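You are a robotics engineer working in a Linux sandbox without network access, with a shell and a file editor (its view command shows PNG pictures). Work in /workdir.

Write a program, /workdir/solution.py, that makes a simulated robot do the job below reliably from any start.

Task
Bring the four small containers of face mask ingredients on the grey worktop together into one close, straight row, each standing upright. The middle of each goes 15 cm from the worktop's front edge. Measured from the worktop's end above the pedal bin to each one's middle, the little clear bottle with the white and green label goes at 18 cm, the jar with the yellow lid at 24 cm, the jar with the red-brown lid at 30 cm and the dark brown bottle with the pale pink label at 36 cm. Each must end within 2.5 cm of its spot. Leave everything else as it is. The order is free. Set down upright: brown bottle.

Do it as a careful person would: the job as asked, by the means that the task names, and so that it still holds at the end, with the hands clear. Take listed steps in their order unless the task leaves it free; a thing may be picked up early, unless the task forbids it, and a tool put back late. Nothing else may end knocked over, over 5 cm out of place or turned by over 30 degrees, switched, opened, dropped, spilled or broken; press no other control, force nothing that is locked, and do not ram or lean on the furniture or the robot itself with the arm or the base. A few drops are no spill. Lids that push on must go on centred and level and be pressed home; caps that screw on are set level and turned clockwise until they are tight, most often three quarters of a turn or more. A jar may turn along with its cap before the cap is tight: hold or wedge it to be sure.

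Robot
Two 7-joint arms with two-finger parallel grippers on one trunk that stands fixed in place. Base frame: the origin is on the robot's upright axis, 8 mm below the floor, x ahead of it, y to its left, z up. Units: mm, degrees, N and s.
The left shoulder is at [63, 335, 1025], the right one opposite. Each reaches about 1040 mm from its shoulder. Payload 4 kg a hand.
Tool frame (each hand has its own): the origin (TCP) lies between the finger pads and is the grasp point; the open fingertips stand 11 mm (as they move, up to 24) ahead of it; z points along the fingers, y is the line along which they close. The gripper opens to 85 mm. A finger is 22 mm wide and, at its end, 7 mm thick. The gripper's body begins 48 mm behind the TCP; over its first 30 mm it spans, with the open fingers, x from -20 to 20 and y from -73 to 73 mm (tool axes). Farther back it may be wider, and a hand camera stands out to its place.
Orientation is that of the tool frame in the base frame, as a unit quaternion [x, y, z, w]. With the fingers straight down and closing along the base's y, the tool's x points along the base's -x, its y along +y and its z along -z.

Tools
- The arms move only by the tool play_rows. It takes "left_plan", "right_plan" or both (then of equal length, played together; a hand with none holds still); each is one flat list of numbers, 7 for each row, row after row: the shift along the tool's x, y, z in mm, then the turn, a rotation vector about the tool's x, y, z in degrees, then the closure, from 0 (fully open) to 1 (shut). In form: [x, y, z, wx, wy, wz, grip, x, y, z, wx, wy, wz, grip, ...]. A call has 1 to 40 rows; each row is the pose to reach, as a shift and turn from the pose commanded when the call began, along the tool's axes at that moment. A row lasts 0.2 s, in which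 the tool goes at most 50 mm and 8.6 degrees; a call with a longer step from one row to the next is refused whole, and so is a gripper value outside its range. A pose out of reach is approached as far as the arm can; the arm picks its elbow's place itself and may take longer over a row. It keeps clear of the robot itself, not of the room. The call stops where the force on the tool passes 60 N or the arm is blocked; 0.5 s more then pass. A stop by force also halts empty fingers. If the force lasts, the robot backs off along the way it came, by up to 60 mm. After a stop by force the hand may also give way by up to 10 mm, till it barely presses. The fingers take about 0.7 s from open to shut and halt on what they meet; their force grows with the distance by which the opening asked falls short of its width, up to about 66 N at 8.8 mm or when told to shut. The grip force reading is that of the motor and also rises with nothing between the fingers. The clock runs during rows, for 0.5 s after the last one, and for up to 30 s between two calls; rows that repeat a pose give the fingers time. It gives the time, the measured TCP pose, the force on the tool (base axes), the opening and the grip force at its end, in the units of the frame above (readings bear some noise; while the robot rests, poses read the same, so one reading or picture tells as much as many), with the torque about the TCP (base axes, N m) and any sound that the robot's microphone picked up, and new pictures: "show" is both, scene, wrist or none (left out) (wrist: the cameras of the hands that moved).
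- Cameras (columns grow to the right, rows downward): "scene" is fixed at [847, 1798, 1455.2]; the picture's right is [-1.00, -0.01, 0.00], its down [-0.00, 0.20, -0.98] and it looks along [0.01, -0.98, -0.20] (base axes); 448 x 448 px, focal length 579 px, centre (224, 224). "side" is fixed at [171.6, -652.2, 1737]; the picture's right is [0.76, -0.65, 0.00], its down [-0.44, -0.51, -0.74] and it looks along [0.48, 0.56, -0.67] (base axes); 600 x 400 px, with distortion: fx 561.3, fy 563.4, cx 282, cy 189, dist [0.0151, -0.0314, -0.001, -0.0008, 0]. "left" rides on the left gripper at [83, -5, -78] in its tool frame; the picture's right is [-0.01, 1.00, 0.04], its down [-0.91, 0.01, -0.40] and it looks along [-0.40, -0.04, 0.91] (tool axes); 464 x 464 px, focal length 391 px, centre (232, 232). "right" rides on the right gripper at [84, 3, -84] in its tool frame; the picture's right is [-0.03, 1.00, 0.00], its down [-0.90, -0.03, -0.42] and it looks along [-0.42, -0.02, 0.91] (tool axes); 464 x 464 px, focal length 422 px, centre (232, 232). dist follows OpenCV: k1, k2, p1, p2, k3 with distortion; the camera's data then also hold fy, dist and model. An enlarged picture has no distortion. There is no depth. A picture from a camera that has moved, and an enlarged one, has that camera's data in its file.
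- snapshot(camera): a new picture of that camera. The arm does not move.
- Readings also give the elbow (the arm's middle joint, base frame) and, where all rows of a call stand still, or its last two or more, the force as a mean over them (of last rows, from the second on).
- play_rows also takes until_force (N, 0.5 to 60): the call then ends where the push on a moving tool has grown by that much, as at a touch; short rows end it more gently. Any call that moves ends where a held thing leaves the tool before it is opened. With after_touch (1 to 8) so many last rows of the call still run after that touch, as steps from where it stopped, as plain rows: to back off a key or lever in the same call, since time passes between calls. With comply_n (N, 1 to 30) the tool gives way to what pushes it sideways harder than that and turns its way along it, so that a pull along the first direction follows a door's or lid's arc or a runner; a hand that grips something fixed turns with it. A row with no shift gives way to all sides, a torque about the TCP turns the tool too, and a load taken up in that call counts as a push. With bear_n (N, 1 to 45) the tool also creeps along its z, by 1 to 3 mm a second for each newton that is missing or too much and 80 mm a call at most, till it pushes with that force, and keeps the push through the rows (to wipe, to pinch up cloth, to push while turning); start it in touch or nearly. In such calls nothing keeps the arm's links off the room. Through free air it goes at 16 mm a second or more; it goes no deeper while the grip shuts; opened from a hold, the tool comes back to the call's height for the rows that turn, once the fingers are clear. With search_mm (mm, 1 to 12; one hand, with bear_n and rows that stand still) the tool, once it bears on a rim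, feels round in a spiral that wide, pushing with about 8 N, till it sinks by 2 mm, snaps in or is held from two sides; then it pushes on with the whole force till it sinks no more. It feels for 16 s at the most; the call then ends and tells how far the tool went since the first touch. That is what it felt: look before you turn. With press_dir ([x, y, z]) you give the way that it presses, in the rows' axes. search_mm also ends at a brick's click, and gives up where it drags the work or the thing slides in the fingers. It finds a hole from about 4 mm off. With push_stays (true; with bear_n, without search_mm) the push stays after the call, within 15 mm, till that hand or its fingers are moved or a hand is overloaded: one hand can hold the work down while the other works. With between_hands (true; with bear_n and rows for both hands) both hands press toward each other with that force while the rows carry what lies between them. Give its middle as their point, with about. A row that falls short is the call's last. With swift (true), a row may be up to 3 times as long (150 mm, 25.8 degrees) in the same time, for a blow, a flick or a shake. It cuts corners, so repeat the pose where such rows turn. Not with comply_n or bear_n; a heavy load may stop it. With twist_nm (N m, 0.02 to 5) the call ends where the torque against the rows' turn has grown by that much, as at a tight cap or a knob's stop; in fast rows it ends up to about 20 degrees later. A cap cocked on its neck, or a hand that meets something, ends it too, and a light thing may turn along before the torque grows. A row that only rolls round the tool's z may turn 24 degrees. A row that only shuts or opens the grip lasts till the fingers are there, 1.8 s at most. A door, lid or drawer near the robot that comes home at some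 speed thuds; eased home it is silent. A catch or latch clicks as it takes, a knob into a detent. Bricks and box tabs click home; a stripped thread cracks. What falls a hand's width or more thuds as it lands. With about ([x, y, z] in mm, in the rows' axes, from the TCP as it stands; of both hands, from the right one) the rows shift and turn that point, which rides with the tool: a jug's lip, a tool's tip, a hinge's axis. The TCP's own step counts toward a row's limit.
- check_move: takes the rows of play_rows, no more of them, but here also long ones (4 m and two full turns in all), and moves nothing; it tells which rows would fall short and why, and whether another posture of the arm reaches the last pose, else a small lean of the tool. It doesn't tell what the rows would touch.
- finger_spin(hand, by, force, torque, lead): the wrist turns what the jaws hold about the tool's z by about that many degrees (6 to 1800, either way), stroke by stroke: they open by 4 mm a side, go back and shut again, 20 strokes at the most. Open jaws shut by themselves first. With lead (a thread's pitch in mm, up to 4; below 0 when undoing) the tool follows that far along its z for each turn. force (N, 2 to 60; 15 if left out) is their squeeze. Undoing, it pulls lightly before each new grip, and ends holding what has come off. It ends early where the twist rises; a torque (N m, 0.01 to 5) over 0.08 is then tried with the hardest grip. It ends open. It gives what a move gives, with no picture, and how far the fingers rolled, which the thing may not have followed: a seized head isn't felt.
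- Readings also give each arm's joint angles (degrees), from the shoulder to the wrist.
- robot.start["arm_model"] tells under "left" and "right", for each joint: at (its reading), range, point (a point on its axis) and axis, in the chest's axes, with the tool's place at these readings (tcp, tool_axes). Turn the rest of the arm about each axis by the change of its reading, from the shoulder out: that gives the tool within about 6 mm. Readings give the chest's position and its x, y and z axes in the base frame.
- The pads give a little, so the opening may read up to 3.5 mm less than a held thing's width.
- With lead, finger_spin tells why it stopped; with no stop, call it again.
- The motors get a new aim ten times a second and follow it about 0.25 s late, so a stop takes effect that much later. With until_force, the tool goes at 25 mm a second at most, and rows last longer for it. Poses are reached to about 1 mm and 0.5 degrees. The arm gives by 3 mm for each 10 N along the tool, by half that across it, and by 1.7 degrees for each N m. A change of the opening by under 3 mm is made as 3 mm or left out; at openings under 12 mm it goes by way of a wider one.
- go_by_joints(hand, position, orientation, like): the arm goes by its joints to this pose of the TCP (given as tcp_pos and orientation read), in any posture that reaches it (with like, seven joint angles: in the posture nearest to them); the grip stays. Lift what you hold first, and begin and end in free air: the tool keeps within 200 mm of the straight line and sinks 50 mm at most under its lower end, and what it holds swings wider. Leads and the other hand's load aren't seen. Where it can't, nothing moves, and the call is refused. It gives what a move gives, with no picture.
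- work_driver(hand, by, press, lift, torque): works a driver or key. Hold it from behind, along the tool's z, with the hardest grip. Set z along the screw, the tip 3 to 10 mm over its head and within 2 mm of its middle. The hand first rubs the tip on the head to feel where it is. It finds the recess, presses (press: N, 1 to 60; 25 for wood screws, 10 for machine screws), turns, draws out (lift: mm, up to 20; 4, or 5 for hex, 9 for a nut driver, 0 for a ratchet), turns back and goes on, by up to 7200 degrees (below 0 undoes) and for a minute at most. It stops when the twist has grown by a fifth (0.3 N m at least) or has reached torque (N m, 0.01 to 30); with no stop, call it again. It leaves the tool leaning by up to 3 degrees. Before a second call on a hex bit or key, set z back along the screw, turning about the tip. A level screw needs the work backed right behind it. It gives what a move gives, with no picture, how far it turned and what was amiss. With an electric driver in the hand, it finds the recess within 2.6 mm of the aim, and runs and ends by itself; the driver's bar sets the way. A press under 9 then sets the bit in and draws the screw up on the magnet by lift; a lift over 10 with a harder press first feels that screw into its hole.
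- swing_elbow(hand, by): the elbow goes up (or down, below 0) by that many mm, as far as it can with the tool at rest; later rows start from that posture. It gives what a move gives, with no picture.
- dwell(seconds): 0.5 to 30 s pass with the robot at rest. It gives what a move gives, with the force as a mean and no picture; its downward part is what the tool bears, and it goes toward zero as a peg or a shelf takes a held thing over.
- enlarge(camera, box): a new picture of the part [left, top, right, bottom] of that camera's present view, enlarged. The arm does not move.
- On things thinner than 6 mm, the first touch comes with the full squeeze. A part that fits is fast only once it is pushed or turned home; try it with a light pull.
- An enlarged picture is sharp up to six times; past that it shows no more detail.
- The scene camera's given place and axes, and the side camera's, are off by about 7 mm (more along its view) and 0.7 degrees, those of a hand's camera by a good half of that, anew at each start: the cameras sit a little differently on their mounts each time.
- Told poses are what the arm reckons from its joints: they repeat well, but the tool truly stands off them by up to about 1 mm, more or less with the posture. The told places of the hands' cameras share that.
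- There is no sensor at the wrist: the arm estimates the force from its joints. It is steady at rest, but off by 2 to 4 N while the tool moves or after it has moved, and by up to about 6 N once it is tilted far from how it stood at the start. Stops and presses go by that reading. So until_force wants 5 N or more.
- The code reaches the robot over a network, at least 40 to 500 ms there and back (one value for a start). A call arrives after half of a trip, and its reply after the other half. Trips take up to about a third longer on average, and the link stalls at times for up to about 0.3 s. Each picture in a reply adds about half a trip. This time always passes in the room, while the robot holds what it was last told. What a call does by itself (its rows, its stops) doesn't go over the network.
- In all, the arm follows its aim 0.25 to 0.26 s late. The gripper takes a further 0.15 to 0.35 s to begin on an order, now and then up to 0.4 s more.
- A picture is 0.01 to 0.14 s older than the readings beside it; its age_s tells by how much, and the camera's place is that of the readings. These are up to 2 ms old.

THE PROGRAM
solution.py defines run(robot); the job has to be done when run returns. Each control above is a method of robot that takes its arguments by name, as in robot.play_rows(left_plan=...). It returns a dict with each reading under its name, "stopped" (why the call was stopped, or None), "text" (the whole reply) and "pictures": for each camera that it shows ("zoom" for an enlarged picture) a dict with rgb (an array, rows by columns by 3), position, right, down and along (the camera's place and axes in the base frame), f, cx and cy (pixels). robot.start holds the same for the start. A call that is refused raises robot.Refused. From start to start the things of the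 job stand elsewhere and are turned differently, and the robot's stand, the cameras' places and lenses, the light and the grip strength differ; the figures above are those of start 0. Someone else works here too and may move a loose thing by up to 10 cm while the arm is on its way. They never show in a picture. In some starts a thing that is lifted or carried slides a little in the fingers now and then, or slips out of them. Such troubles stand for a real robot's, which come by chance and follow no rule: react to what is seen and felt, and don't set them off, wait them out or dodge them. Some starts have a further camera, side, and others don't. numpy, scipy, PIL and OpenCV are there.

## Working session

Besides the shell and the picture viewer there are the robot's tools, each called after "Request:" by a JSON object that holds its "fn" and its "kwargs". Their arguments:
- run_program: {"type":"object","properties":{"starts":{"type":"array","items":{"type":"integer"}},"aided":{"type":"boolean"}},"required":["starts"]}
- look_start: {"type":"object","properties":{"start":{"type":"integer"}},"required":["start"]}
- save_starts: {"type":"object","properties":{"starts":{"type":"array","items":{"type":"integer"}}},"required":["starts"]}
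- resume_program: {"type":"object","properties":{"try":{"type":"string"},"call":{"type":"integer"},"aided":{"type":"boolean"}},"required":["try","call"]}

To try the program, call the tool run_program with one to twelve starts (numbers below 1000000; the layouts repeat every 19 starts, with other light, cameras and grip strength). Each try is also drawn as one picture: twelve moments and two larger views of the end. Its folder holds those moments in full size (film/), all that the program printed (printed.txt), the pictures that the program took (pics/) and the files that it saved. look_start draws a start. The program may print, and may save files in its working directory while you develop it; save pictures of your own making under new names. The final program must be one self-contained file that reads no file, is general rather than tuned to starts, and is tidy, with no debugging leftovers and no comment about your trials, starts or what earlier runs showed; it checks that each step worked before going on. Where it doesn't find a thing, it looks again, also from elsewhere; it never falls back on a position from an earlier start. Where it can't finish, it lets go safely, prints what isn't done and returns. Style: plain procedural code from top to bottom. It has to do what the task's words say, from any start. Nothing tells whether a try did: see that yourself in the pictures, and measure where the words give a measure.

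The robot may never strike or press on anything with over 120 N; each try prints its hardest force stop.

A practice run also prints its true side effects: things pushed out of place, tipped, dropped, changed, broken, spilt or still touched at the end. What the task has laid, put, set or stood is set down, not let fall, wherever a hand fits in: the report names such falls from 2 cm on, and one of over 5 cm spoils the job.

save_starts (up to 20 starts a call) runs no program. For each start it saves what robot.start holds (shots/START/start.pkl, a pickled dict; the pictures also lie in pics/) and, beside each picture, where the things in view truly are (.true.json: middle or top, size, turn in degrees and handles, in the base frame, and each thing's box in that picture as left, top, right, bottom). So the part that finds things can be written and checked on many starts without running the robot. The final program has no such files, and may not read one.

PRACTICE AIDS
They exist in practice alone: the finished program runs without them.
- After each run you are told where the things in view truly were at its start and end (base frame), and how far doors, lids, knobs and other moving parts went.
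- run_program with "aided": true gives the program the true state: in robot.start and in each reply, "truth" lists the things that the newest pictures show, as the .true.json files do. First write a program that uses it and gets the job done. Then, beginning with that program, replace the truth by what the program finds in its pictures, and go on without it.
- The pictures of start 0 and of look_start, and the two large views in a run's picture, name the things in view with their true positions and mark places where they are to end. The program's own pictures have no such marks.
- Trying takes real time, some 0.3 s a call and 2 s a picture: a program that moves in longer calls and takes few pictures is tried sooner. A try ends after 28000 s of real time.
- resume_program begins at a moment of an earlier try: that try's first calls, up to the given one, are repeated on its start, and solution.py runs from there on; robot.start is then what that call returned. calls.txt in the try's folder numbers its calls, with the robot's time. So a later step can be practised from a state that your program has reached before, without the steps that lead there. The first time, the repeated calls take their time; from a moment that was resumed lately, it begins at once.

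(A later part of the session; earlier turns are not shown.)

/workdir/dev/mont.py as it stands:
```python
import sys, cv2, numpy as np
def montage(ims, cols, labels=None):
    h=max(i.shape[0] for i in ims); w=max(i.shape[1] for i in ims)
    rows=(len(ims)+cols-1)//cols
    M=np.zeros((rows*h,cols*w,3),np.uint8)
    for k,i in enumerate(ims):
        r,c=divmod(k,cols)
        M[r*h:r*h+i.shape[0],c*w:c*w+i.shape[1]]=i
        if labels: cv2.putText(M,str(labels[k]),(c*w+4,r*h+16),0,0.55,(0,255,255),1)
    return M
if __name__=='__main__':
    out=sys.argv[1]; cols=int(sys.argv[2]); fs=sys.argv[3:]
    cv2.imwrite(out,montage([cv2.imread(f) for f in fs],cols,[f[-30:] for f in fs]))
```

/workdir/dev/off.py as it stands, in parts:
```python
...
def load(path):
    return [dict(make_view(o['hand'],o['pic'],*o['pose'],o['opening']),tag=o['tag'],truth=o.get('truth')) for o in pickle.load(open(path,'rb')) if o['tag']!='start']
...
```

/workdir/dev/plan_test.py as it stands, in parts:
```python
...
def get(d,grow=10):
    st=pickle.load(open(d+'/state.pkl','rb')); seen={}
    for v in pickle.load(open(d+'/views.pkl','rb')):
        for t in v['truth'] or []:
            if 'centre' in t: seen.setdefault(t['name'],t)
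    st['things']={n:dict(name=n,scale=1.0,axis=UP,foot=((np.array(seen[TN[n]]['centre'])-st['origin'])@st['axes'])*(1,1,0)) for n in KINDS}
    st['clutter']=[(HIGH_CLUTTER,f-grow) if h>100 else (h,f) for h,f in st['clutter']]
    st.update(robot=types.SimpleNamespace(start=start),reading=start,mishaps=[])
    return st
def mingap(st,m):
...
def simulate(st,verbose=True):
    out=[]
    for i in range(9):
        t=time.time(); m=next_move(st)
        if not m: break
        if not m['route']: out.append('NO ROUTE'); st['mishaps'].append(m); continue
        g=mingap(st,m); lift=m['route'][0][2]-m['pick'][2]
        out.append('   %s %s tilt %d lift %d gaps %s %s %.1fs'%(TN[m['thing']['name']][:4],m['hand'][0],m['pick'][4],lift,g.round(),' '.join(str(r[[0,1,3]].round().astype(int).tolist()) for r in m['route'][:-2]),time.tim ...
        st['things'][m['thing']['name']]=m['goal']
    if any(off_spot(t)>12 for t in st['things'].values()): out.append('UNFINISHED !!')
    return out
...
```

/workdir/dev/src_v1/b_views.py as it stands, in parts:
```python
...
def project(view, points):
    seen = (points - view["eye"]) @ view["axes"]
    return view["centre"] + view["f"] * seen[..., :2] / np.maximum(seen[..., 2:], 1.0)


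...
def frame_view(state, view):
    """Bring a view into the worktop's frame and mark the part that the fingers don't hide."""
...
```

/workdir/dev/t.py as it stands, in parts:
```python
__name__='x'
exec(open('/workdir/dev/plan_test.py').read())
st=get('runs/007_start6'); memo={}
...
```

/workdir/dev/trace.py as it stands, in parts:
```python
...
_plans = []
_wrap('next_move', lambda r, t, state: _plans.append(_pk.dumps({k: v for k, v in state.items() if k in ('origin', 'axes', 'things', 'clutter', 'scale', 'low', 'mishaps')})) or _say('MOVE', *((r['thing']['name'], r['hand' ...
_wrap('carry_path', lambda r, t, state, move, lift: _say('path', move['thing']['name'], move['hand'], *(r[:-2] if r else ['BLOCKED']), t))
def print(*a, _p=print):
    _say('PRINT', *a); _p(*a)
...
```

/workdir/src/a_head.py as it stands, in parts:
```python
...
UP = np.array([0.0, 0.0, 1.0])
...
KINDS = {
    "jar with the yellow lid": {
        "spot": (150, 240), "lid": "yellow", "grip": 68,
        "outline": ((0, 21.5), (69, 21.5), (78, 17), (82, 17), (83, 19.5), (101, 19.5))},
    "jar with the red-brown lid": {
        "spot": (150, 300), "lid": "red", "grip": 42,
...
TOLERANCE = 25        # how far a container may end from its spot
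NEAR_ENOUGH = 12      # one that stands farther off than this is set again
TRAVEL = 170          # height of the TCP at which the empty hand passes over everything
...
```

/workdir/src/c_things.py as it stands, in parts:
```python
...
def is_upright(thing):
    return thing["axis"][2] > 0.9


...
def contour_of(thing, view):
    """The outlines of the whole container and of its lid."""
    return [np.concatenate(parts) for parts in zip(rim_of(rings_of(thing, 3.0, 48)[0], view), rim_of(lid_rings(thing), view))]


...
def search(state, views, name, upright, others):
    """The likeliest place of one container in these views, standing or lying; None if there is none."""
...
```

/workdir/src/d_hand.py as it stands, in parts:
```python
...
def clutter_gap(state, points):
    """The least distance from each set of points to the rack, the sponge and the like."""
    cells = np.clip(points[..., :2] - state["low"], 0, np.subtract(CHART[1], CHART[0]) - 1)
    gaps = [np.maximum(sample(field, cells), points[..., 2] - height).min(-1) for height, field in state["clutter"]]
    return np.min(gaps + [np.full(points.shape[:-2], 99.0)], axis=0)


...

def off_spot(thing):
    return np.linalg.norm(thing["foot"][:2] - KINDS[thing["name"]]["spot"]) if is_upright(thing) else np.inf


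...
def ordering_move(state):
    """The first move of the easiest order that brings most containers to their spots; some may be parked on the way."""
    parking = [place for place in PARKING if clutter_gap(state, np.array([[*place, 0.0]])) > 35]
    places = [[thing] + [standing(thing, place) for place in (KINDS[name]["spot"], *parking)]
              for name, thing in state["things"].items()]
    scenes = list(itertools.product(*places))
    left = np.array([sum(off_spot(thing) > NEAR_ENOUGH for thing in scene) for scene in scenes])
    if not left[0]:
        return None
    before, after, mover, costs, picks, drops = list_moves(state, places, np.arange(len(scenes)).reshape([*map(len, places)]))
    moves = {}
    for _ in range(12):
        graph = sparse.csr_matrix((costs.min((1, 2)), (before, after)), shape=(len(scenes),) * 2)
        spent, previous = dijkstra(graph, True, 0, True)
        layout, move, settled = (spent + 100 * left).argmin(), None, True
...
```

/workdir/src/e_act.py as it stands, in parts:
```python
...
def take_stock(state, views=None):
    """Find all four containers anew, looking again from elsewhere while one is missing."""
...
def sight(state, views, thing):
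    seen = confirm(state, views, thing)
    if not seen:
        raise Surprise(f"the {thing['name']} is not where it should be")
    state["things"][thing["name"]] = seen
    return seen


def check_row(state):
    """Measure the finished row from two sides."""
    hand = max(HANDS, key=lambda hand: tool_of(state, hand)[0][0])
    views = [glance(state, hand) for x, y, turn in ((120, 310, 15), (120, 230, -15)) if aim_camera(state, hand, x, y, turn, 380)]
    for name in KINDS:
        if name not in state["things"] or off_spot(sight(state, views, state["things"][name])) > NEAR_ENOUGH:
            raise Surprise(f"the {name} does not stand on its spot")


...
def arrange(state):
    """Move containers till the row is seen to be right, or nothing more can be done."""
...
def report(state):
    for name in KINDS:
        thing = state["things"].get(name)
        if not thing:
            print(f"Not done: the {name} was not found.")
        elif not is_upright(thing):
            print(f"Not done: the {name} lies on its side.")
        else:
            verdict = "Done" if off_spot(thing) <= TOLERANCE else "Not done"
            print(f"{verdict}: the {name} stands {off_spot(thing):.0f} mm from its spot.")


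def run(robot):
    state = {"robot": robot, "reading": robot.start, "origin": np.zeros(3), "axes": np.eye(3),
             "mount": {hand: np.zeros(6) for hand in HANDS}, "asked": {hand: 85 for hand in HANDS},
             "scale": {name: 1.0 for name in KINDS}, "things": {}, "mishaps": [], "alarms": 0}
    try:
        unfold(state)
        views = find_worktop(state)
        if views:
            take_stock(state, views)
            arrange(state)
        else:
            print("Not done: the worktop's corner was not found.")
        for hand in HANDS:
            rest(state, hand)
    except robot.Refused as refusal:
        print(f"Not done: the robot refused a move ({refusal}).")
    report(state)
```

View /workdir/dev/o.png

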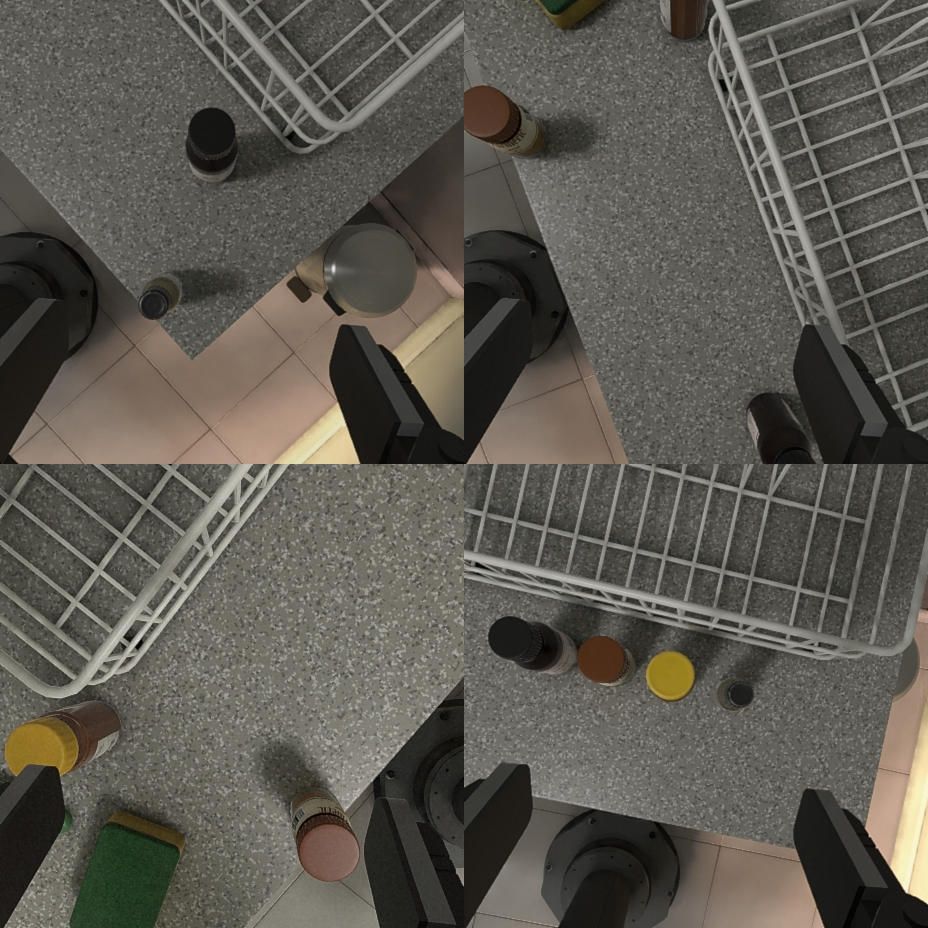

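```bash
cd /workdir && python3 - <<'E'
p='src/a_head.py'; s=open(p).read()
s=s.replace("NEAR_ENOUGH = 12      # one that stands farther off than this is set again","LEEWAY = 10           # how far the whole row may give way to the front, where the rack leaves the fingers no room\nNEAR_ENOUGH = 8       # a container that stands farther from its place in the row is set again")
open(p,'w').write(s)
p='src/d_hand.py'; s=open(p).read()
s=s.replace('''def off_spot(thing):
    return np.linalg.norm(thing["foot"][:2] - KINDS[thing["name"]]["spot"]) if is_upright(thing) else np.inf
''','''def choose_row(state):
    """Fix each container's place in the row."""
    room = clutter_gap(state, np.array([(*kind["spot"], 0.0) for kind in KINDS.values()]))
    state["row"] = {name: np.subtract(kind["spot"], (np.clip(70 - room, 0, LEEWAY), 0)) for name, kind in KINDS.items()}


def in_row(state, thing):
    return is_upright(thing) and np.linalg.norm(thing["foot"][:2] - state["row"][thing["name"]]) <= NEAR_ENOUGH
''')
s=s.replace('''(KINDS[name]["spot"], *parking)]''','''(state["row"][name], *parking)]''')
s=s.replace("sum(off_spot(thing) > NEAR_ENOUGH for thing in scene)","sum(not in_row(state, thing) for thing in scene)")
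open(p,'w').write(s)
p='src/e_act.py'; s=open(p).read()
s=s.replace('''off_spot(sight(state, views, state["things"][name])) > NEAR_ENOUGH:''','''not in_row(state, sight(state, views, state["things"][name])):''')
s=s.replace('''            verdict = "Done" if off_spot(thing) <= TOLERANCE else "Not done"
            print(f"{verdict}: the {name} stands {off_spot(thing):.0f} mm from its spot.")''','''            miss = np.linalg.norm(thing["foot"][:2] - KINDS[name]["spot"])
            print(f"{'Done' if miss <= TOLERANCE else 'Not done'}: the {name} stands {miss:.0f} mm from its spot.")''')
s=s.replace("            take_stock(state, views)\n            arrange(state)","            take_stock(state, views)\n            choose_row(state)\n            arrange(state)")
open(p,'w').write(s)
p='dev/plan_test.py'; s=open(p).read()
s=s.replace("mishaps=[])\n","mishaps=[]); choose_row(st)\n").replace("off_spot(t)>12","not in_row(st,t)")
open(p,'w').write(s)
p='dev/trace.py'; s=open(p).read()
s=s.replace("'low', 'mishaps')","'low', 'mishaps', 'row')")
open(p,'w').write(s)
E
grep -n off_spot src/*.py; python3 dev/plan_test.py runs/007_start{6,9} && bash dev/build.sh dev/trace.py
```

```text
runs/007_start6
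   rose r tilt 35 lift 30 gaps [26. 24. 21.] [145, 134, 8] [150, 90, 8] 13.7s
   oil  l tilt 35 lift 30 gaps [55. 22. 20.] [30, 70, -53] [140, 180, -30] 5.7s
   spic l tilt 40 lift 30 gaps [22. 11. 11.] [204, 528, -60] [138, 495, -52] [126, 255, -52] [140, 240, -52] 5.4s
   turm l tilt 50 lift 30 gaps [51.  7.  8.] [21, 470, -30] [140, 300, -60] 5.3s
   rose l tilt 60 lift 30 gaps [12. 10.  9.] [150, 90, 0] [78, 135, 0] [78, 255, 0] [90, 360, -60] [140, 360, -60] 5.0s
runs/007_start9
   spic l tilt 35 lift 30 gaps [29. 30. 29.] [156, 302, 15] [55, 130, 8] 5.3s
   rose r tilt 30 lift 30 gaps [13. 13. 20.] [136, 80, 68] [144, 105, 37] [144, 360, 52] 5.2s
   turm r tilt 40 lift 30 gaps [18. 11. 13.] [62, 430, 52] [62, 420, 52] [66, 300, 68] [126, 300, 68] [144, 300, 68] 4.8s
   spic r tilt 30 lift 30 gaps [29. 13. 12.] [55, 130, 75] [144, 240, 60] 4.7s
   oil  r tilt 25 lift 30 gaps [82. 11. 12.] [73, 31, 68] [144, 180, 60] 4.6s
1227 solution.py
```

Request:
{"fn": "run_program", "kwargs": {"starts": [1,6,8,10,11,12], "aided": true}}

```text
start 1: the program ran to its end; ended at 245 s after 99 calls; force stops 0; side effects: none; picture: runs/008_start1/film.png
truly, at the start (base frame, mm): oil dropper bottle middle [666.0, -219.0, 952.0], turned 4.0 degrees; right sink unit worktop top [835.0, 138.0, 912.0], turned -86.0 degrees; spice jar middle [705.0, 47.0, 962.0], turned -89.0 degrees; turmeric jar middle [629.0, 179.0, 949.0], turned 4.0 degrees; rose water bottle middle [766.0, -162.0, 964.0], turned -131.0 degrees; lid middle [629.0, 179.0, 981.0], turned 4.0 degrees; lid middle [666.0, -219.0, 987.0], turned 4.0 degrees; yellow sponge middle [612.0, 343.0, 928.0]; lid middle [705.0, 47.0, 1007.0], turned -89.0 degrees; lid middle [766.0, -162.0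, 1009.0], turned -131.0 degrees
truly, at the end (base frame, mm): oil dropper bottle middle [690.0, -112.0, 952.0], turned 74.0 degrees; right sink unit worktop top [835.0, 138.0, 912.0], turned -86.0 degrees; spice jar middle [686.0, -48.0, 962.0], turned -96.0 degrees; turmeric jar middle [682.0, 12.0, 949.0], turned -50.0 degrees; rose water bottle middle [677.0, 70.0, 964.0], turned 176.0 degrees; yellow sponge middle [612.0, 343.0, 928.0]
Done: the jar with the yellow lid stands 1 mm from its spot.
Done: the jar with the red-brown lid stands 1 mm from its spot.
Done: the brown bottle stands 2 mm from its spot.
Done: the clear bottle stands 4 mm from its spot.

start 6: the program ran to its end; ended at 286 s after 115 calls; force stops 0; side effects: none; picture: runs/008_start6/film.png
truly, at the start (base frame, mm): oil dropper bottle middle [569.0, -267.0, 948.0], turned -1.0 degrees; right sink unit worktop top [855.0, 73.0, 908.0], turned -91.0 degrees; spice jar middle [750.0, 188.0, 958.0], turned 174.0 degrees; turmeric jar middle [566.0, 133.0, 945.0], turned -1.0 degrees; rose water bottle middle [685.0, -205.0, 960.0], turned -5.0 degrees; lid middle [566.0, 133.0, 977.0], turned -1.0 degrees; yellow sponge middle [651.0, 269.0, 924.0]; lid middle [750.0, 188.0, 1003.0], turned 174.0 degrees; lid middle [569.0, -267.0, 983.0], turned -1.0 degrees; lid middle [685.0, -205.0, 1005.0], turned -5.0 degrees
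truly, at the end (base frame, mm): oil dropper bottle middle [682.0, -156.0, 948.0], turned 29.0 degrees; right sink unit worktop top [855.0, 73.0, 908.0], turned -91.0 degrees; spice jar middle [683.0, -99.0, 958.0], turned -164.0 degrees; turmeric jar middle [684.0, -38.0, 945.0], turned -52.0 degrees; rose water bottle middle [683.0, 22.0, 960.0], turned -3.0 degrees; yellow sponge middle [651.0, 269.0, 924.0]; lid middle [682.0, -156.0, 983.0], turned 29.0 degrees; lid middle [683.0, -99.0, 1003.0], turned -164.0 degrees
Done: the jar with the yellow lid stands 10 mm from its spot.
Done: the jar with the red-brown lid stands 9 mm from its spot.
Done: the brown bottle stands 13 mm from its spot.
Done: the clear bottle stands 9 mm from its spot.

start 8: the program ran to its end; ended at 241 s after 102 calls; force stops 0; side effects: none; picture: runs/008_start8/film.png
truly, at the start (base frame, mm): oil dropper bottle middle [502.0, -147.0, 957.0], turned -44.0 degrees; right sink unit worktop top [932.0, -45.0, 918.0], turned -134.0 degrees; spice jar middle [850.0, 129.0, 967.0], turned -62.0 degrees; turmeric jar middle [773.0, 147.0, 954.0], turned -44.0 degrees; rose water bottle middle [586.0, -208.0, 969.0], turned -14.0 degrees; lid middle [502.0, -147.0, 992.0], turned -44.0 degrees; lid middle [586.0, -208.0, 1014.0], turned -14.0 degrees
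truly, at the end (base frame, mm): oil dropper bottle middle [654.0, -104.0, 957.0], turned -30.0 degrees; right sink unit worktop top [932.0, -45.0, 918.0], turned -134.0 degrees; spice jar middle [693.0, -62.0, 967.0], turned -3.0 degrees; turmeric jar middle [735.0, -20.0, 954.0], turned -60.0 degrees; rose water bottle middle [778.0, 25.0, 969.0], turned 27.0 degrees; lid middle [654.0, -104.0, 992.0], turned -30.0 degrees
Done: the jar with the yellow lid stands 3 mm from its spot.
Done: the jar with the red-brown lid stands 3 mm from its spot.
Done: the brown bottle stands 1 mm from its spot.
Done: the clear bottle stands 2 mm from its spot.

start 10: the program ran to its end; ended at 217 s after 99 calls; force stops 0; side effects: none; picture: runs/008_start10/film.png
truly, at the start (base frame, mm): oil dropper bottle middle [584.0, -220.0, 947.0], turned 0.0 degrees; right sink unit worktop top [822.0, 165.0, 907.0], turned -90.0 degrees; spice jar middle [700.0, 54.0, 957.0], turned -10.0 degrees; turmeric jar middle [574.0, 180.0, 944.0], turned 0.0 degrees; rose water bottle middle [642.0, -148.0, 959.0], turned 97.0 degrees; lid middle [574.0, 180.0, 976.0], turned 0.0 degrees; lid middle [700.0, 54.0, 1002.0], turned -10.0 degrees; lid middle [642.0, -148.0, 1004.0], turned 97.0 degrees; yellow sponge middle [664.0, 447.0, 923.0]; lid middle [584.0, -220.0, 982.0], turned 0.0 degrees
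truly, at the end (base frame, mm): oil dropper bottle middle [663.0, -68.0, 947.0], turned 60.0 degrees; right sink unit worktop top [822.0, 165.0, 907.0], turned -90.0 degrees; spice jar middle [661.0, -10.0, 957.0], turned -16.0 degrees; turmeric jar middle [663.0, 50.0, 944.0], turned -60.0 degrees; rose water bottle middle [661.0, 110.0, 959.0], turned 67.0 degrees; yellow sponge middle [664.0, 447.0, 923.0]; lid middle [661.0, 110.0, 1004.0], turned 67.0 degrees
Done: the jar with the yellow lid stands 2 mm from its spot.
Done: the jar with the red-brown lid stands 1 mm from its spot.
Done: the brown bottle stands 1 mm from its spot.
Done: the clear bottle stands 0 mm from its spot.

start 11: the program ran to its end; ended at 272 s after 114 calls; force stops 0; side effects: none; picture: runs/008_start11/film.png
truly, at the start (base frame, mm): oil dropper bottle middle [522.0, -29.0, 953.0], turned -40.0 degrees; right sink unit worktop top [906.0, 60.0, 913.0], turned -130.0 degrees; spice jar middle [759.0, 79.0, 963.0], turned 50.0 degrees; turmeric jar middle [770.0, 285.0, 949.0], turned -40.0 degrees; rose water bottle middle [563.0, -123.0, 964.0], turned 9.0 degrees; lid middle [563.0, -123.0, 1009.0], turned 9.0 degrees; lid middle [522.0, -29.0, 987.0], turned -40.0 degrees; lid middle [759.0, 79.0, 1007.0], turned 50.0 degrees; lid middle [770.0, 285.0, 982.0], turned -40.0 degrees
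truly, at the end (base frame, mm): oil dropper bottle middle [632.0, -20.0, 953.0], turned -36.0 degrees; right sink unit worktop top [906.0, 60.0, 913.0], turned -130.0 degrees; spice jar middle [670.0, 27.0, 963.0], turned 50.0 degrees; turmeric jar middle [709.0, 73.0, 949.0], turned -2.0 degrees; rose water bottle middle [746.0, 119.0, 964.0], turned 30.0 degrees
Done: the jar with the yellow lid stands 1 mm from its spot.
Done: the jar with the red-brown lid stands 1 mm from its spot.
Done: the brown bottle stands 1 mm from its spot.
Done: the clear bottle stands 1 mm from its spot.

start 12: the program ran to its end; ended at 418 s after 170 calls; force stops 0; side effects: none; picture: runs/008_start12/film.png
truly, at the start (base frame, mm): oil dropper bottle middle [597.0, -152.0, 944.0], turned -42.0 degrees; right sink unit worktop top [964.0, -16.0, 904.0], turned -132.0 degrees; spice jar middle [881.0, 60.0, 954.0], turned -112.0 degrees; turmeric jar middle [854.0, 154.0, 941.0], turned -42.0 degrees; rose water bottle middle [661.0, -202.0, 956.0], turned -140.0 degrees; lid middle [597.0, -152.0, 979.0], turned -42.0 degrees
truly, at the end (base frame, mm): oil dropper bottle middle [689.0, -85.0, 944.0], turned 1.0 degrees; right sink unit worktop top [964.0, -16.0, 904.0], turned -132.0 degrees; spice jar middle [727.0, -41.0, 954.0], turned -52.0 degrees; turmeric jar middle [767.0, 2.0, 941.0], turned 19.0 degrees; rose water bottle middle [804.0, 49.0, 956.0], turned -94.0 degrees
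Looking again: the right hand did not get there (stopped in row 8 (right hand): the held thing left the tool; the commanded pose is now the measured one).
Looking again: the clear bottle is not where it should be.
Done: the jar with the yellow lid stands 1 mm from its spot.
Done: the jar with the red-brown lid stands 2 mm from its spot.
Done: the brown bottle stands 3 mm from its spot.
Done: the clear bottle stands 4 mm from its spot.
```

```bash
cd /workdir && grep -n "left the tool" -B4 -A5 runs/008_start12/trace.txt | cut -c1-200 | head -14; echo; grep -n "confirm False" -B8 -A3 runs/008_start12/trace.txt | cut -c1-200; echo; grep -h "confirm\|found" runs/008*/trace.txt | grep clear | cut -c1-120 | awk '{print}' | head -60
```

```text
140-  t 260.1 r 27 {'until_force': 10} [127.3  74.6  47.7  67.4  35. ] open 56. 0. F [0.5 1.  1.2] J [ -8.  26. -32. 108.  31.  16. -18.] 
141-  photo 36 oil[126, 70, 40]/0 spi[150, 239, 50]/0 tur[151, 298, 37]/0 ros[148, 358, 52]/0 dis[418, 280, 63]/0
142-confirm True clear bottle [-1.5 -5.   0. ] 0.42 [1.   0.   0.45 0.63]
143-  t 262.7 r 3  [127.5  74.5  48.1  67.4  35. ] open 31.2 27.5 F [0.4 1.  1.3] J [ -8.  26. -32. 108.  31.  16. -18.] 
144:  t 265. r 8  [126.7  73.6  77.7  67.4  35.1] open 25.5 0.1 F [ 0.2  0.5 -0.3] J [-12.  24. -37. 106.  28.  21. -15.] stopped in row 8 (right hand): the held thing left the tool; the commanded pos
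145-  t 266.8 r 3  [126.7  73.6  77.8  67.4  35.1] open 48.5 0.1 F [ 0.2  0.5 -0.3] J [-12.  24. -37. 106.  28.  21. -15.] 
146-  t 269.2 r 8  [126.7  73.9 170.   67.4  35.1] open 48.5 0.1 F [ 0.4  0.9 -0.5] J [-20.  19. -46.  95.  18.  37.  -6.] 
147:PRINT Looking again: the right hand did not get there (stopped in row 8 (right hand): the held thing left the tool; the commanded pose is now the measured one).
148-  t 271.5 r 7  [ 92.6  46.5 243.5  98.2  22. ] open 85.2 0. F [-0.1  0.2 -0.6] J [-24.  28. -61.  70.  14.  76.  26.] 
149-  photo 37 oil[126, 69, 40]/0 spi[150, 239, 50]/0 tur[151, 298, 37]/0 ros[148, 358, 52]/0
150-  t 275.2 r 12  [151.4  88.1 242.6  32.8  21.8] open 85.2 0. F [ 0.7 -0.2  0.6] J [  6.  28. -32.  59.  29.  80. -42.] 
151-  photo 38 oil[126, 69, 40]/0 spi[150, 239, 50]/0 tur[151, 298, 37]/0 ros[148, 358, 52]/0 dis[418, 280, 63]/0
152-  t 277.8 r 7  [109.2 178.7 243.   66.2  21.8] open 85.2 0.1 F [-0.1  0.5  1. ] J [  9.  38. -42.  45.  30.  82. -13.] 

170-found clear bottle [10.5  2.   0. ] [0. 0. 1.] scale 0.99 0.26 [1.   0.   0.36 0.72] 3.7
171-path clear bottle right [10.5  2.  72.5 67.5 25. ] [150.  180.   72.5  82.5  25. ] 0.28
172-MOVE clear bottle right [10.5  2.  42.5 67.5 25. ] [150.  180.   42.5  82.5  25. ] 4.1
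173-  t 315.3 l 14  [-345.8  349.   346.3   41.4   28.1] open 85.2 0.1 F [ 0.9  0.3 -0.5] J [  99.  -37.   42.   86. -132.  -99.  139.] 
174-  t 318.9 r 10  [ 75.6  76.3 293.1  64.7  21.9] open 85.2 0. F [-0.4 -0.1  0.5] J [ -7.  24. -53.  61.  25.  82. -16.] 
175-  photo 46 oil[126, 69, 40]/0 spi[150, 239, 50]/0 tur[151, 298, 37]/0 ros[148, 358, 52]/0
176-  t 321.4 r 6  [ 11.1   1.8 170.1  67.4  25. ] open 85.2 0. F [-1.2  0.4  0.7] J [-26.   8. -58. 102.  12.  49. -11.] 
177-  photo 47 oil[126, 69, 40]/0 spi[150, 239, 50]/0 tur[151, 298, 37]/0 ros[148, 358, 52]/0
178:confirm False clear bottle [-7.  6.  0.] 0. [0.16 0.   0.21 0.65]
179-PRINT Looking again: the clear bottle is not where it should be.
180-  t 325. r 7  [ 91.7  47.6 243.9  98.2  22.1] open 85.2 0.1 F [0.1 0.5 0. ] J [-24.  29. -64.  69.  17.  76.  24.] 
181-  photo 48 oil[126, 69, 40]/0 spi[150, 239, 50]/0 tur[151, 298, 37]/0 ros[148, 358, 52]/0

found clear bottle [117.   69.5   0. ] [0. 0. 1.] scale 1.02 0.63 [0.88 0.   0.47 0.95] 1.9
confirm True clear bottle [ 4.  -0.5  0. ] 0.6 [0.74 0.   0.48 0.91]
confirm True clear bottle [-2.5  2.5  0. ] 0.56 [0.78 0.   0.49 0.74]
confirm True clear bottle [-1.5 -6.   0. ] 0.43 [0.74 0.   0.42 0.89]
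confirm True clear bottle [-0.5  2.5  0. ] 0.36 [0.82 0.   0.38 0.92]
found clear bottle [70.5 29.5  0. ] [0. 0. 1.] scale 0.94 0.58 [0.93 0.   0.45 0.92] 2.99
confirm True clear bottle [-0.5  0.5  0. ] 0.83 [0.92 0.   0.54 0.89]
confirm True clear bottle [2. 0. 0.] 0.71 [0.9  0.   0.57 0.67]
confirm True clear bottle [-0.5  0.5  0. ] 0.81 [0.99 0.   0.56 0.81]
confirm True clear bottle [ 1.  -0.5  0. ] 0.58 [0.93 0.   0.47 0.82]
found clear bottle [ 72.  101.5   0. ] [0. 0. 1.] scale 0.99 0.66 [0.94 0.   0.48 0.96] 2.14
confirm True clear bottle [0.  0.5 0. ] 0.62 [0.92 0.   0.47 0.92]
confirm True clear bottle [-0.5 -3.   0. ] 0.55 [1.   0.   0.47 0.79]
confirm True clear bottle [ 0.  -0.5  0. ] 0.64 [0.95 0.   0.47 0.91]
confirm True clear bottle [ 0.  -0.5  0. ] 0.66 [0.97 0.   0.48 0.92]
found clear bottle [124.5  69.    0. ] [0. 0. 1.] scale 1.06 0.48 [0.93 0.   0.42 0.95] 3.4
confirm True clear bottle [2.5 5.  0. ] 0.51 [0.79 0.   0.43 0.91]
confirm True clear bottle [-1.5 -5.   0. ] 0.42 [1.   0.   0.45 0.63]
found clear bottle [10.5  2.   0. ] [0. 0. 1.] scale 0.99 0.26 [1.   0.   0.36 0.72] 3.7
confirm False clear bottle [-7.  6.  0.] 0. [0.16 0.   0.21 0.65]
found clear bottle [126.5  68.    0. ] [0. 0. 1.] scale 1.02 0.54 [0.91 0.   0.44 0.95] 3.6
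confirm True clear bottle [0.5 0.  0. ] 0.61 [0.98 0.   0.48 0.83]
confirm True clear bottle [-3.   1.5  0. ] 0.62 [0.97 0.   0.52 0.7 ]
confirm True clear bottle [1.5 1.  0. ] 0.61 [0.98 0.   0.5  0.75]
confirm True clear bottle [-1.   2.5  0. ] 0.28 [0.96 0.   0.35 0.87]
found clear bottle [29.5 70.   0. ] [0. 0. 1.] scale 1.01 0.74 [0.9  0.   0.51 0.89] 2.14
confirm True clear bottle [-0.5 -1.5  0. ] 0.44 [0.91 0.   0.45 0.68]
confirm True clear bottle [-0.5  0.5  0. ] 0.5 [0.85 0.   0.51 0.57]
confirm True clear bottle [1.5 4.  0. ] 0.43 [0.75 0.   0.45 0.69]
confirm True clear bottle [ 0.  -0.5  0. ] 0.45 [0.92 0.   0.43 0.81]
found clear bottle [71.5 43.5  0. ] [0. 0. 1.] scale 0.99 0.48 [0.94 0.   0.42 0.89] 4.2
confirm True clear bottle [0. 0. 0.] 0.59 [0.91 0.   0.46 0.91]
confirm True clear bottle [ 0.  -0.5  0. ] 0.62 [0.94 0.   0.52 0.69]
confirm True clear bottle [1.5 0.  0. ] 0.52 [0.86 0.   0.44 0.87]
confirm True clear bottle [ 0.  -0.5  0. ] 0.57 [0.95 0.   0.46 0.86]
```

```bash
cd /workdir && cat > dev/carries.py <<'E'
import sys,re
# for each carry: truth of the held thing at the end of the carry, and the set-down
for d in sys.argv[1:]:
    L=open(d+'/trace.txt').read().split('\n'); out=[]
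    for i,l in enumerate(L):
        if l.startswith('MOVE'): n={'jar with the y':'spi','jar with the r':'tur','brown bottle ':'ros','clear bottle ':'oil'}; cur=next((v for k,v in n.items() if k in l),None)
        if "until_force': 8" in l and 'photo' in L[i-1]:
            m=re.search(cur+r'\[(.*?)\]/(\d+)',L[i-1]); z=int(m.group(1).split(',')[2])-dict(spi=50,tur=37,ros=52,oil=40)[cur] if m else None
            p=re.findall(r'\[(.*?)\]',l)
            out.append('%s up%s tilt%s down%.0f F%s%s'%(cur,z,m and m.group(2),float(p[0].split()[2])-dict(spi=68,tur=42,ros=65,oil=43)[cur],p[1].split()[2],'*' if 'stopped' in l else ''))
    print(d[5:],' | '.join(out))
E
python3 dev/carries.py runs/008*
```

```text
008_start1 spi up31 tilt1 down-0 F0.2* | tur up30 tilt0 down1 F1.6* | ros up28 tilt2 down6 F1.7* | oil up30 tilt1 down2 F6.9
008_start10 spi up8 tilt0 down21 F2.* | tur up28 tilt0 down-0 F7.8 | ros up27 tilt0 down0 F7.8 | oil up28 tilt0 down-4 F0.3*
008_start11 spi up30 tilt1 down0 F0.6* | ros up28 tilt0 down0 F1.5* | tur up30 tilt1 down-0 F6. | spi up29 tilt0 down0 F3.4 | oil up30 tilt0 down-1 F3.
008_start12 spi up30 tilt0 down2 F0.3* | ros up27 tilt3 down5 F1.5* | tur up28 tilt1 down2 F-0.8* | spi up31 tilt0 down1 F1.2* | oil up17 tilt0 down15 F1.4*
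008_start6 spi up27 tilt0 down-0 F3.8* | ros up27 tilt0 down1 F2.* | tur up29 tilt0 down-1 F6.3 | ros up28 tilt0 down0 F1.8* | oil up30 tilt0 down-0 F7.6
008_start8 tur up26 tilt1 down-0 F3.4 | ros up28 tilt0 down1 F3.8 | spi up27 tilt1 down0 F1.1* | oil up27 tilt0 down-0 F6.6
```

```bash
cd /workdir && grep " l [0-9]" runs/008_start12/trace.txt | sed 's/open.*J/J/' | cut -c1-150 | head -50; cat > dev/oil.py <<'E'
exec(open('/workdir/dev/off.py').read())
ims=[]
for d,idx in (('008_start12',(5,6,7,13,35,36,38,-1)),('008_start1',(5,6,-1,-2)),('008_start6',(5,6,-1,-2))):
    V=load(f'runs/{d}/views.pkl'); st=pickle.load(open(f'runs/{d}/state.pkl','rb'))
    for i in idx:
        v=V[i]; frame_view(st,v); t=[t for t in v['truth'] if t['name'].startswith('oil')]
        if not t: continue
        th=dict(name='clear bottle',scale=1.0,axis=UP,foot=((np.array(t[0]['centre'])-st['origin'])@st['axes'])*(1,1,0))
        p=project(v,contour_of(th,v)[0]); c=(p.min(0)+p.max(0))/2; z=200/np.ptp(p,axis=0).max()
        M=np.c_[np.eye(2)*z,125-c*z]; im=cv2.warpAffine(v['rgb'][...,::-1].copy(),M,(250,250),flags=cv2.INTER_CUBIC)
        im=np.clip(im*(110/np.median(im)),0,255).astype(np.uint8)
        for q in ((p-c)*z+125)[::2]: cv2.circle(im,tuple(q.round().astype(int).tolist()),1,(0,0,255),-1)
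        ims.append(im)
while len(ims)%4: ims.append(ims[0]*0)
cv2.imwrite('dev/o.png',np.vstack([np.hstack(ims[i:i+4]) for i in range(0,len(ims),4)]))
E
python3 dev/oil.py
```

```text
  t 13. l 8  [ 355.5  123.1 1170.8 -179.8   -0. ] J [ 29.   7.  -6.  76.   1.  97. 144.] 
  t 59.6 l 14  [ 58.9 513.4 227.3  34.1  36.8] J [  4.  45. -12.  35.  10.  64.  -4.] 
  t 62.2 l 7  [ 99.8 382.5 219.   63.2  43.3] J [ 34.  45.  11.  39.  26.  68. -54.] 
  t 66.1 l 13  [ 46.5 434.6 228.6  -9.6  37.6] J [ -9.  48. -34.  35.   0.  74.  42.] 
  t 68.9 l 7  [112.4 247.8 237.2  13.5  27.6] J [ 22.  43. -18.  33.  15.  78.  -4.] 
  t 86.2 l 4  [ 74.3 257.2 289.5  14.5  28.2] J [ 20.  38. -19.  33.  14.  82.  -4.] 
  t 89.2 l 8  [196.8 417.9 169.6   7.4  44.7] J [  7.  57. -26.  30.   8.  53.  18.] 
  t 91.6 l 3  [196.8 417.5 169.7   7.5  44.7] J [  7.  56. -26.  30.   8.  53.  18.] 
  t 97.8 l 23 {'until_force': 10} [197.4 418.   69.8   7.5  45.4] J [  4.  58. -26.  46.   8.  35.  20.] 
  t 101.1 l 3  [197.4 418.2  69.7   7.5  45.4] J [  4.  58. -26.  46.   8.  35.  20.] 
  t 103.5 l 8  [197.4 417.5  97.9   7.4  45. ] J [  5.  57. -25.  43.   8.  40.  19.] 
  t 111.3 l 35  [ 55.8 129.7  99.7  22.9  45. ] J [ 64.  28.  28.  98.  19.  16. -42.] 
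  t 116.1 l 17 {'until_force': 8} [ 55.1 129.9  70.4  22.7  45. ] J [ 65.  31.  29. 101.  19.  10. -44.] stopped in row 17 (left hand): the force on t
  t 118. l 3  [ 55.4 129.6  70.4  22.9  44.9] J [ 65.  31.  29. 100.  19.  11. -44.] 
  t 120.5 l 9  [ 55.9 129.4 170.1  22.8  44.9] J [ 61.  23.  24.  91.  17.  27. -37.] 
  t 127.1 l 6  [113.4 211.3 286.1  10.4  30.8] J [32. 39.  5. 31. -4. 79.  2.] 
  t 130.1 l 8  [206.5  74.8 170.3 -22.4  35.1] J [ 33.  52.  -8.  31. -10.  66.  29.] 
  t 132.9 l 3  [206.2  75.2 170.5 -22.9  35.1] J [ 33.  52.  -9.  30. -10.  67.  29.] 
  t 138.3 l 23 {'until_force': 10} [210.   74.   67.  -22.3  35.1] J [ 32.  53. -10.  47. -10.  49.  33.] 
  t 141.3 l 3  [210.   74.   67.4 -22.4  35.1] J [ 32.  53. -10.  47. -10.  49.  33.] 
  t 143.9 l 9  [209.7  73.8  97.4 -22.4  35.1] J [ 32.  52. -10.  43. -10.  54.  31.] 
  t 151.1 l 32  [149.9 360.4  98.   22.6  35. ] J [25. 48.  9. 52. -8. 46.  2.] 
  t 155.7 l 17 {'until_force': 8} [149.8 360.3  70.3  22.6  35. ] J [ 25.  49.  10.  55. -10.  42.   3.] stopped in row 16 (left hand): the force on t
  t 157.5 l 3  [149.8 360.5  70.4  22.6  35. ] J [ 25.  49.  10.  55. -10.  42.   3.] 
  t 160.1 l 9  [149.4 360.8 170.5  22.7  34.9] J [24. 47. 11. 41. -9. 58.  2.] 
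  t 166.8 l 6  [ 56.9 347.5 288.8  22.2  27.8] J [21. 40. 10. 27. -8. 85.  3.] 
  t 169.9 l 7  [115.9 470.1 170.2  14.9  60. ] J [ -5.  41. -21.  73. -31.  13.  50.] 
  t 172.5 l 3  [116.  469.8 170.   14.9  59.9] J [ -5.  41. -21.  72. -31.  13.  50.] 
  t 178.9 l 28 {'until_force': 10} [115.9 470.6  42.9  14.7  60.3] J [-15.  56. -39.  80. -24.  -6.  58.] 
  t 182.3 l 3  [115.9 470.6  42.9  14.8  60.4] J [-15.  56. -39.  80. -24.  -6.  58.] 
  t 184.7 l 8  [116.  470.7  72.5  14.8  59.9] J [-12.  52. -34.  79. -26.  -1.  56.] 
  t 190.9 l 27  [150.7 300.   72.7  75.1  60. ] J [ 38.  65. -22.  42. -98. -80.  79.] 
  t 195.9 l 17 {'until_force': 8} [151.1 300.5  43.9  75.2  60.3] J [ 38.  67. -22.  43. -97. -79.  76.] stopped in row 17 (left hand): the force on t
  t 197.7 l 3  [150.7 299.7  43.7  75.2  59.8] J [ 38.  67. -22.  43. -98. -79.  77.] 
  t 200.5 l 10  [150.4 300.1 170.6  75.1  59.8] J [  39.   62.  -24.   30. -100.  -85.   93.] 
  t 209.4 l 16  [-344.4  349.1  346.7   41.8   28. ] J [  38.  -14.   32.   86. -170.  -79.  175.] 
  t 293.7 l 14  [ 58.8 512.7 228.3  33.7  36.7] J [ 169.  -52.  115.   38. -122.  -71.  163.] 
  t 297.1 l 7  [ 80.  457.4 226.   47.   38.5] J [175. -58.  94.  43. -88. -83. 136.]  left hand out of reach, approached as far as the arm can: row 4
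  t 300. l 11  [ 57.6 442.3 227.8   9.1  37.5] J [162. -65.  70.  49. -94. -84. 175.]  left hand out of reach, approached as far as the arm can: row 8
  t 302.7 l 8  [ 92.2 319.8 235.6  11.7  31.5] J [ 175.  -54.   94.   45. -111.  -82.  166.]  left hand out of reach, approached as far as the arm can
  t 315.3 l 14  [-345.8  349.   346.3   41.4   28.1] J [  99.  -37.   42.   86. -132.  -99.  139.] 
  t 345.8 l 14  [ 57.8 515.  229.   33.8  36.8] J [ 168.  -57.   97.   38. -103.  -77.  160.] 
  t 348.2 l 7  [ 79.8 457.6 225.   47.4  38.6] J [175. -58.  94.  43. -88. -83. 136.]  left hand out of reach, approached as far as the arm can: row 4
  t 351.3 l 11  [ 56.6 443.  228.1   8.9  37.5] J [163. -67.  65.  48. -90. -86. 176.]  left hand out of reach, approached as far as the arm can: row 
  t 354. l 8  [ 92.4 320.8 234.7  11.8  31.7] J [ 175.  -54.   94.   46. -111.  -82.  165.]  left hand out of reach, approached as far as the arm can:
  t 366.8 l 14  [-345.3  349.3  345.6   41.5   27.9] J [  98.  -36.   43.   86. -132.  -99.  140.] /workdir/dev/oil.py:11: RuntimeWarning: divide by zero encountered in scalar divide
  im=np.clip(im*(110/np.median(im)),0,255).astype(np.uint8)
/workdir/dev/oil.py:11: RuntimeWarning: invalid value encountered in multiply
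  im=np.clip(im*(110/np.median(im)),0,255).astype(np.uint8)
/workdir/dev/oil.py:11: RuntimeWarning: invalid value encountered in cast
  im=np.clip(im*(110/np.median(im)),0,255).astype(np.uint8)
```

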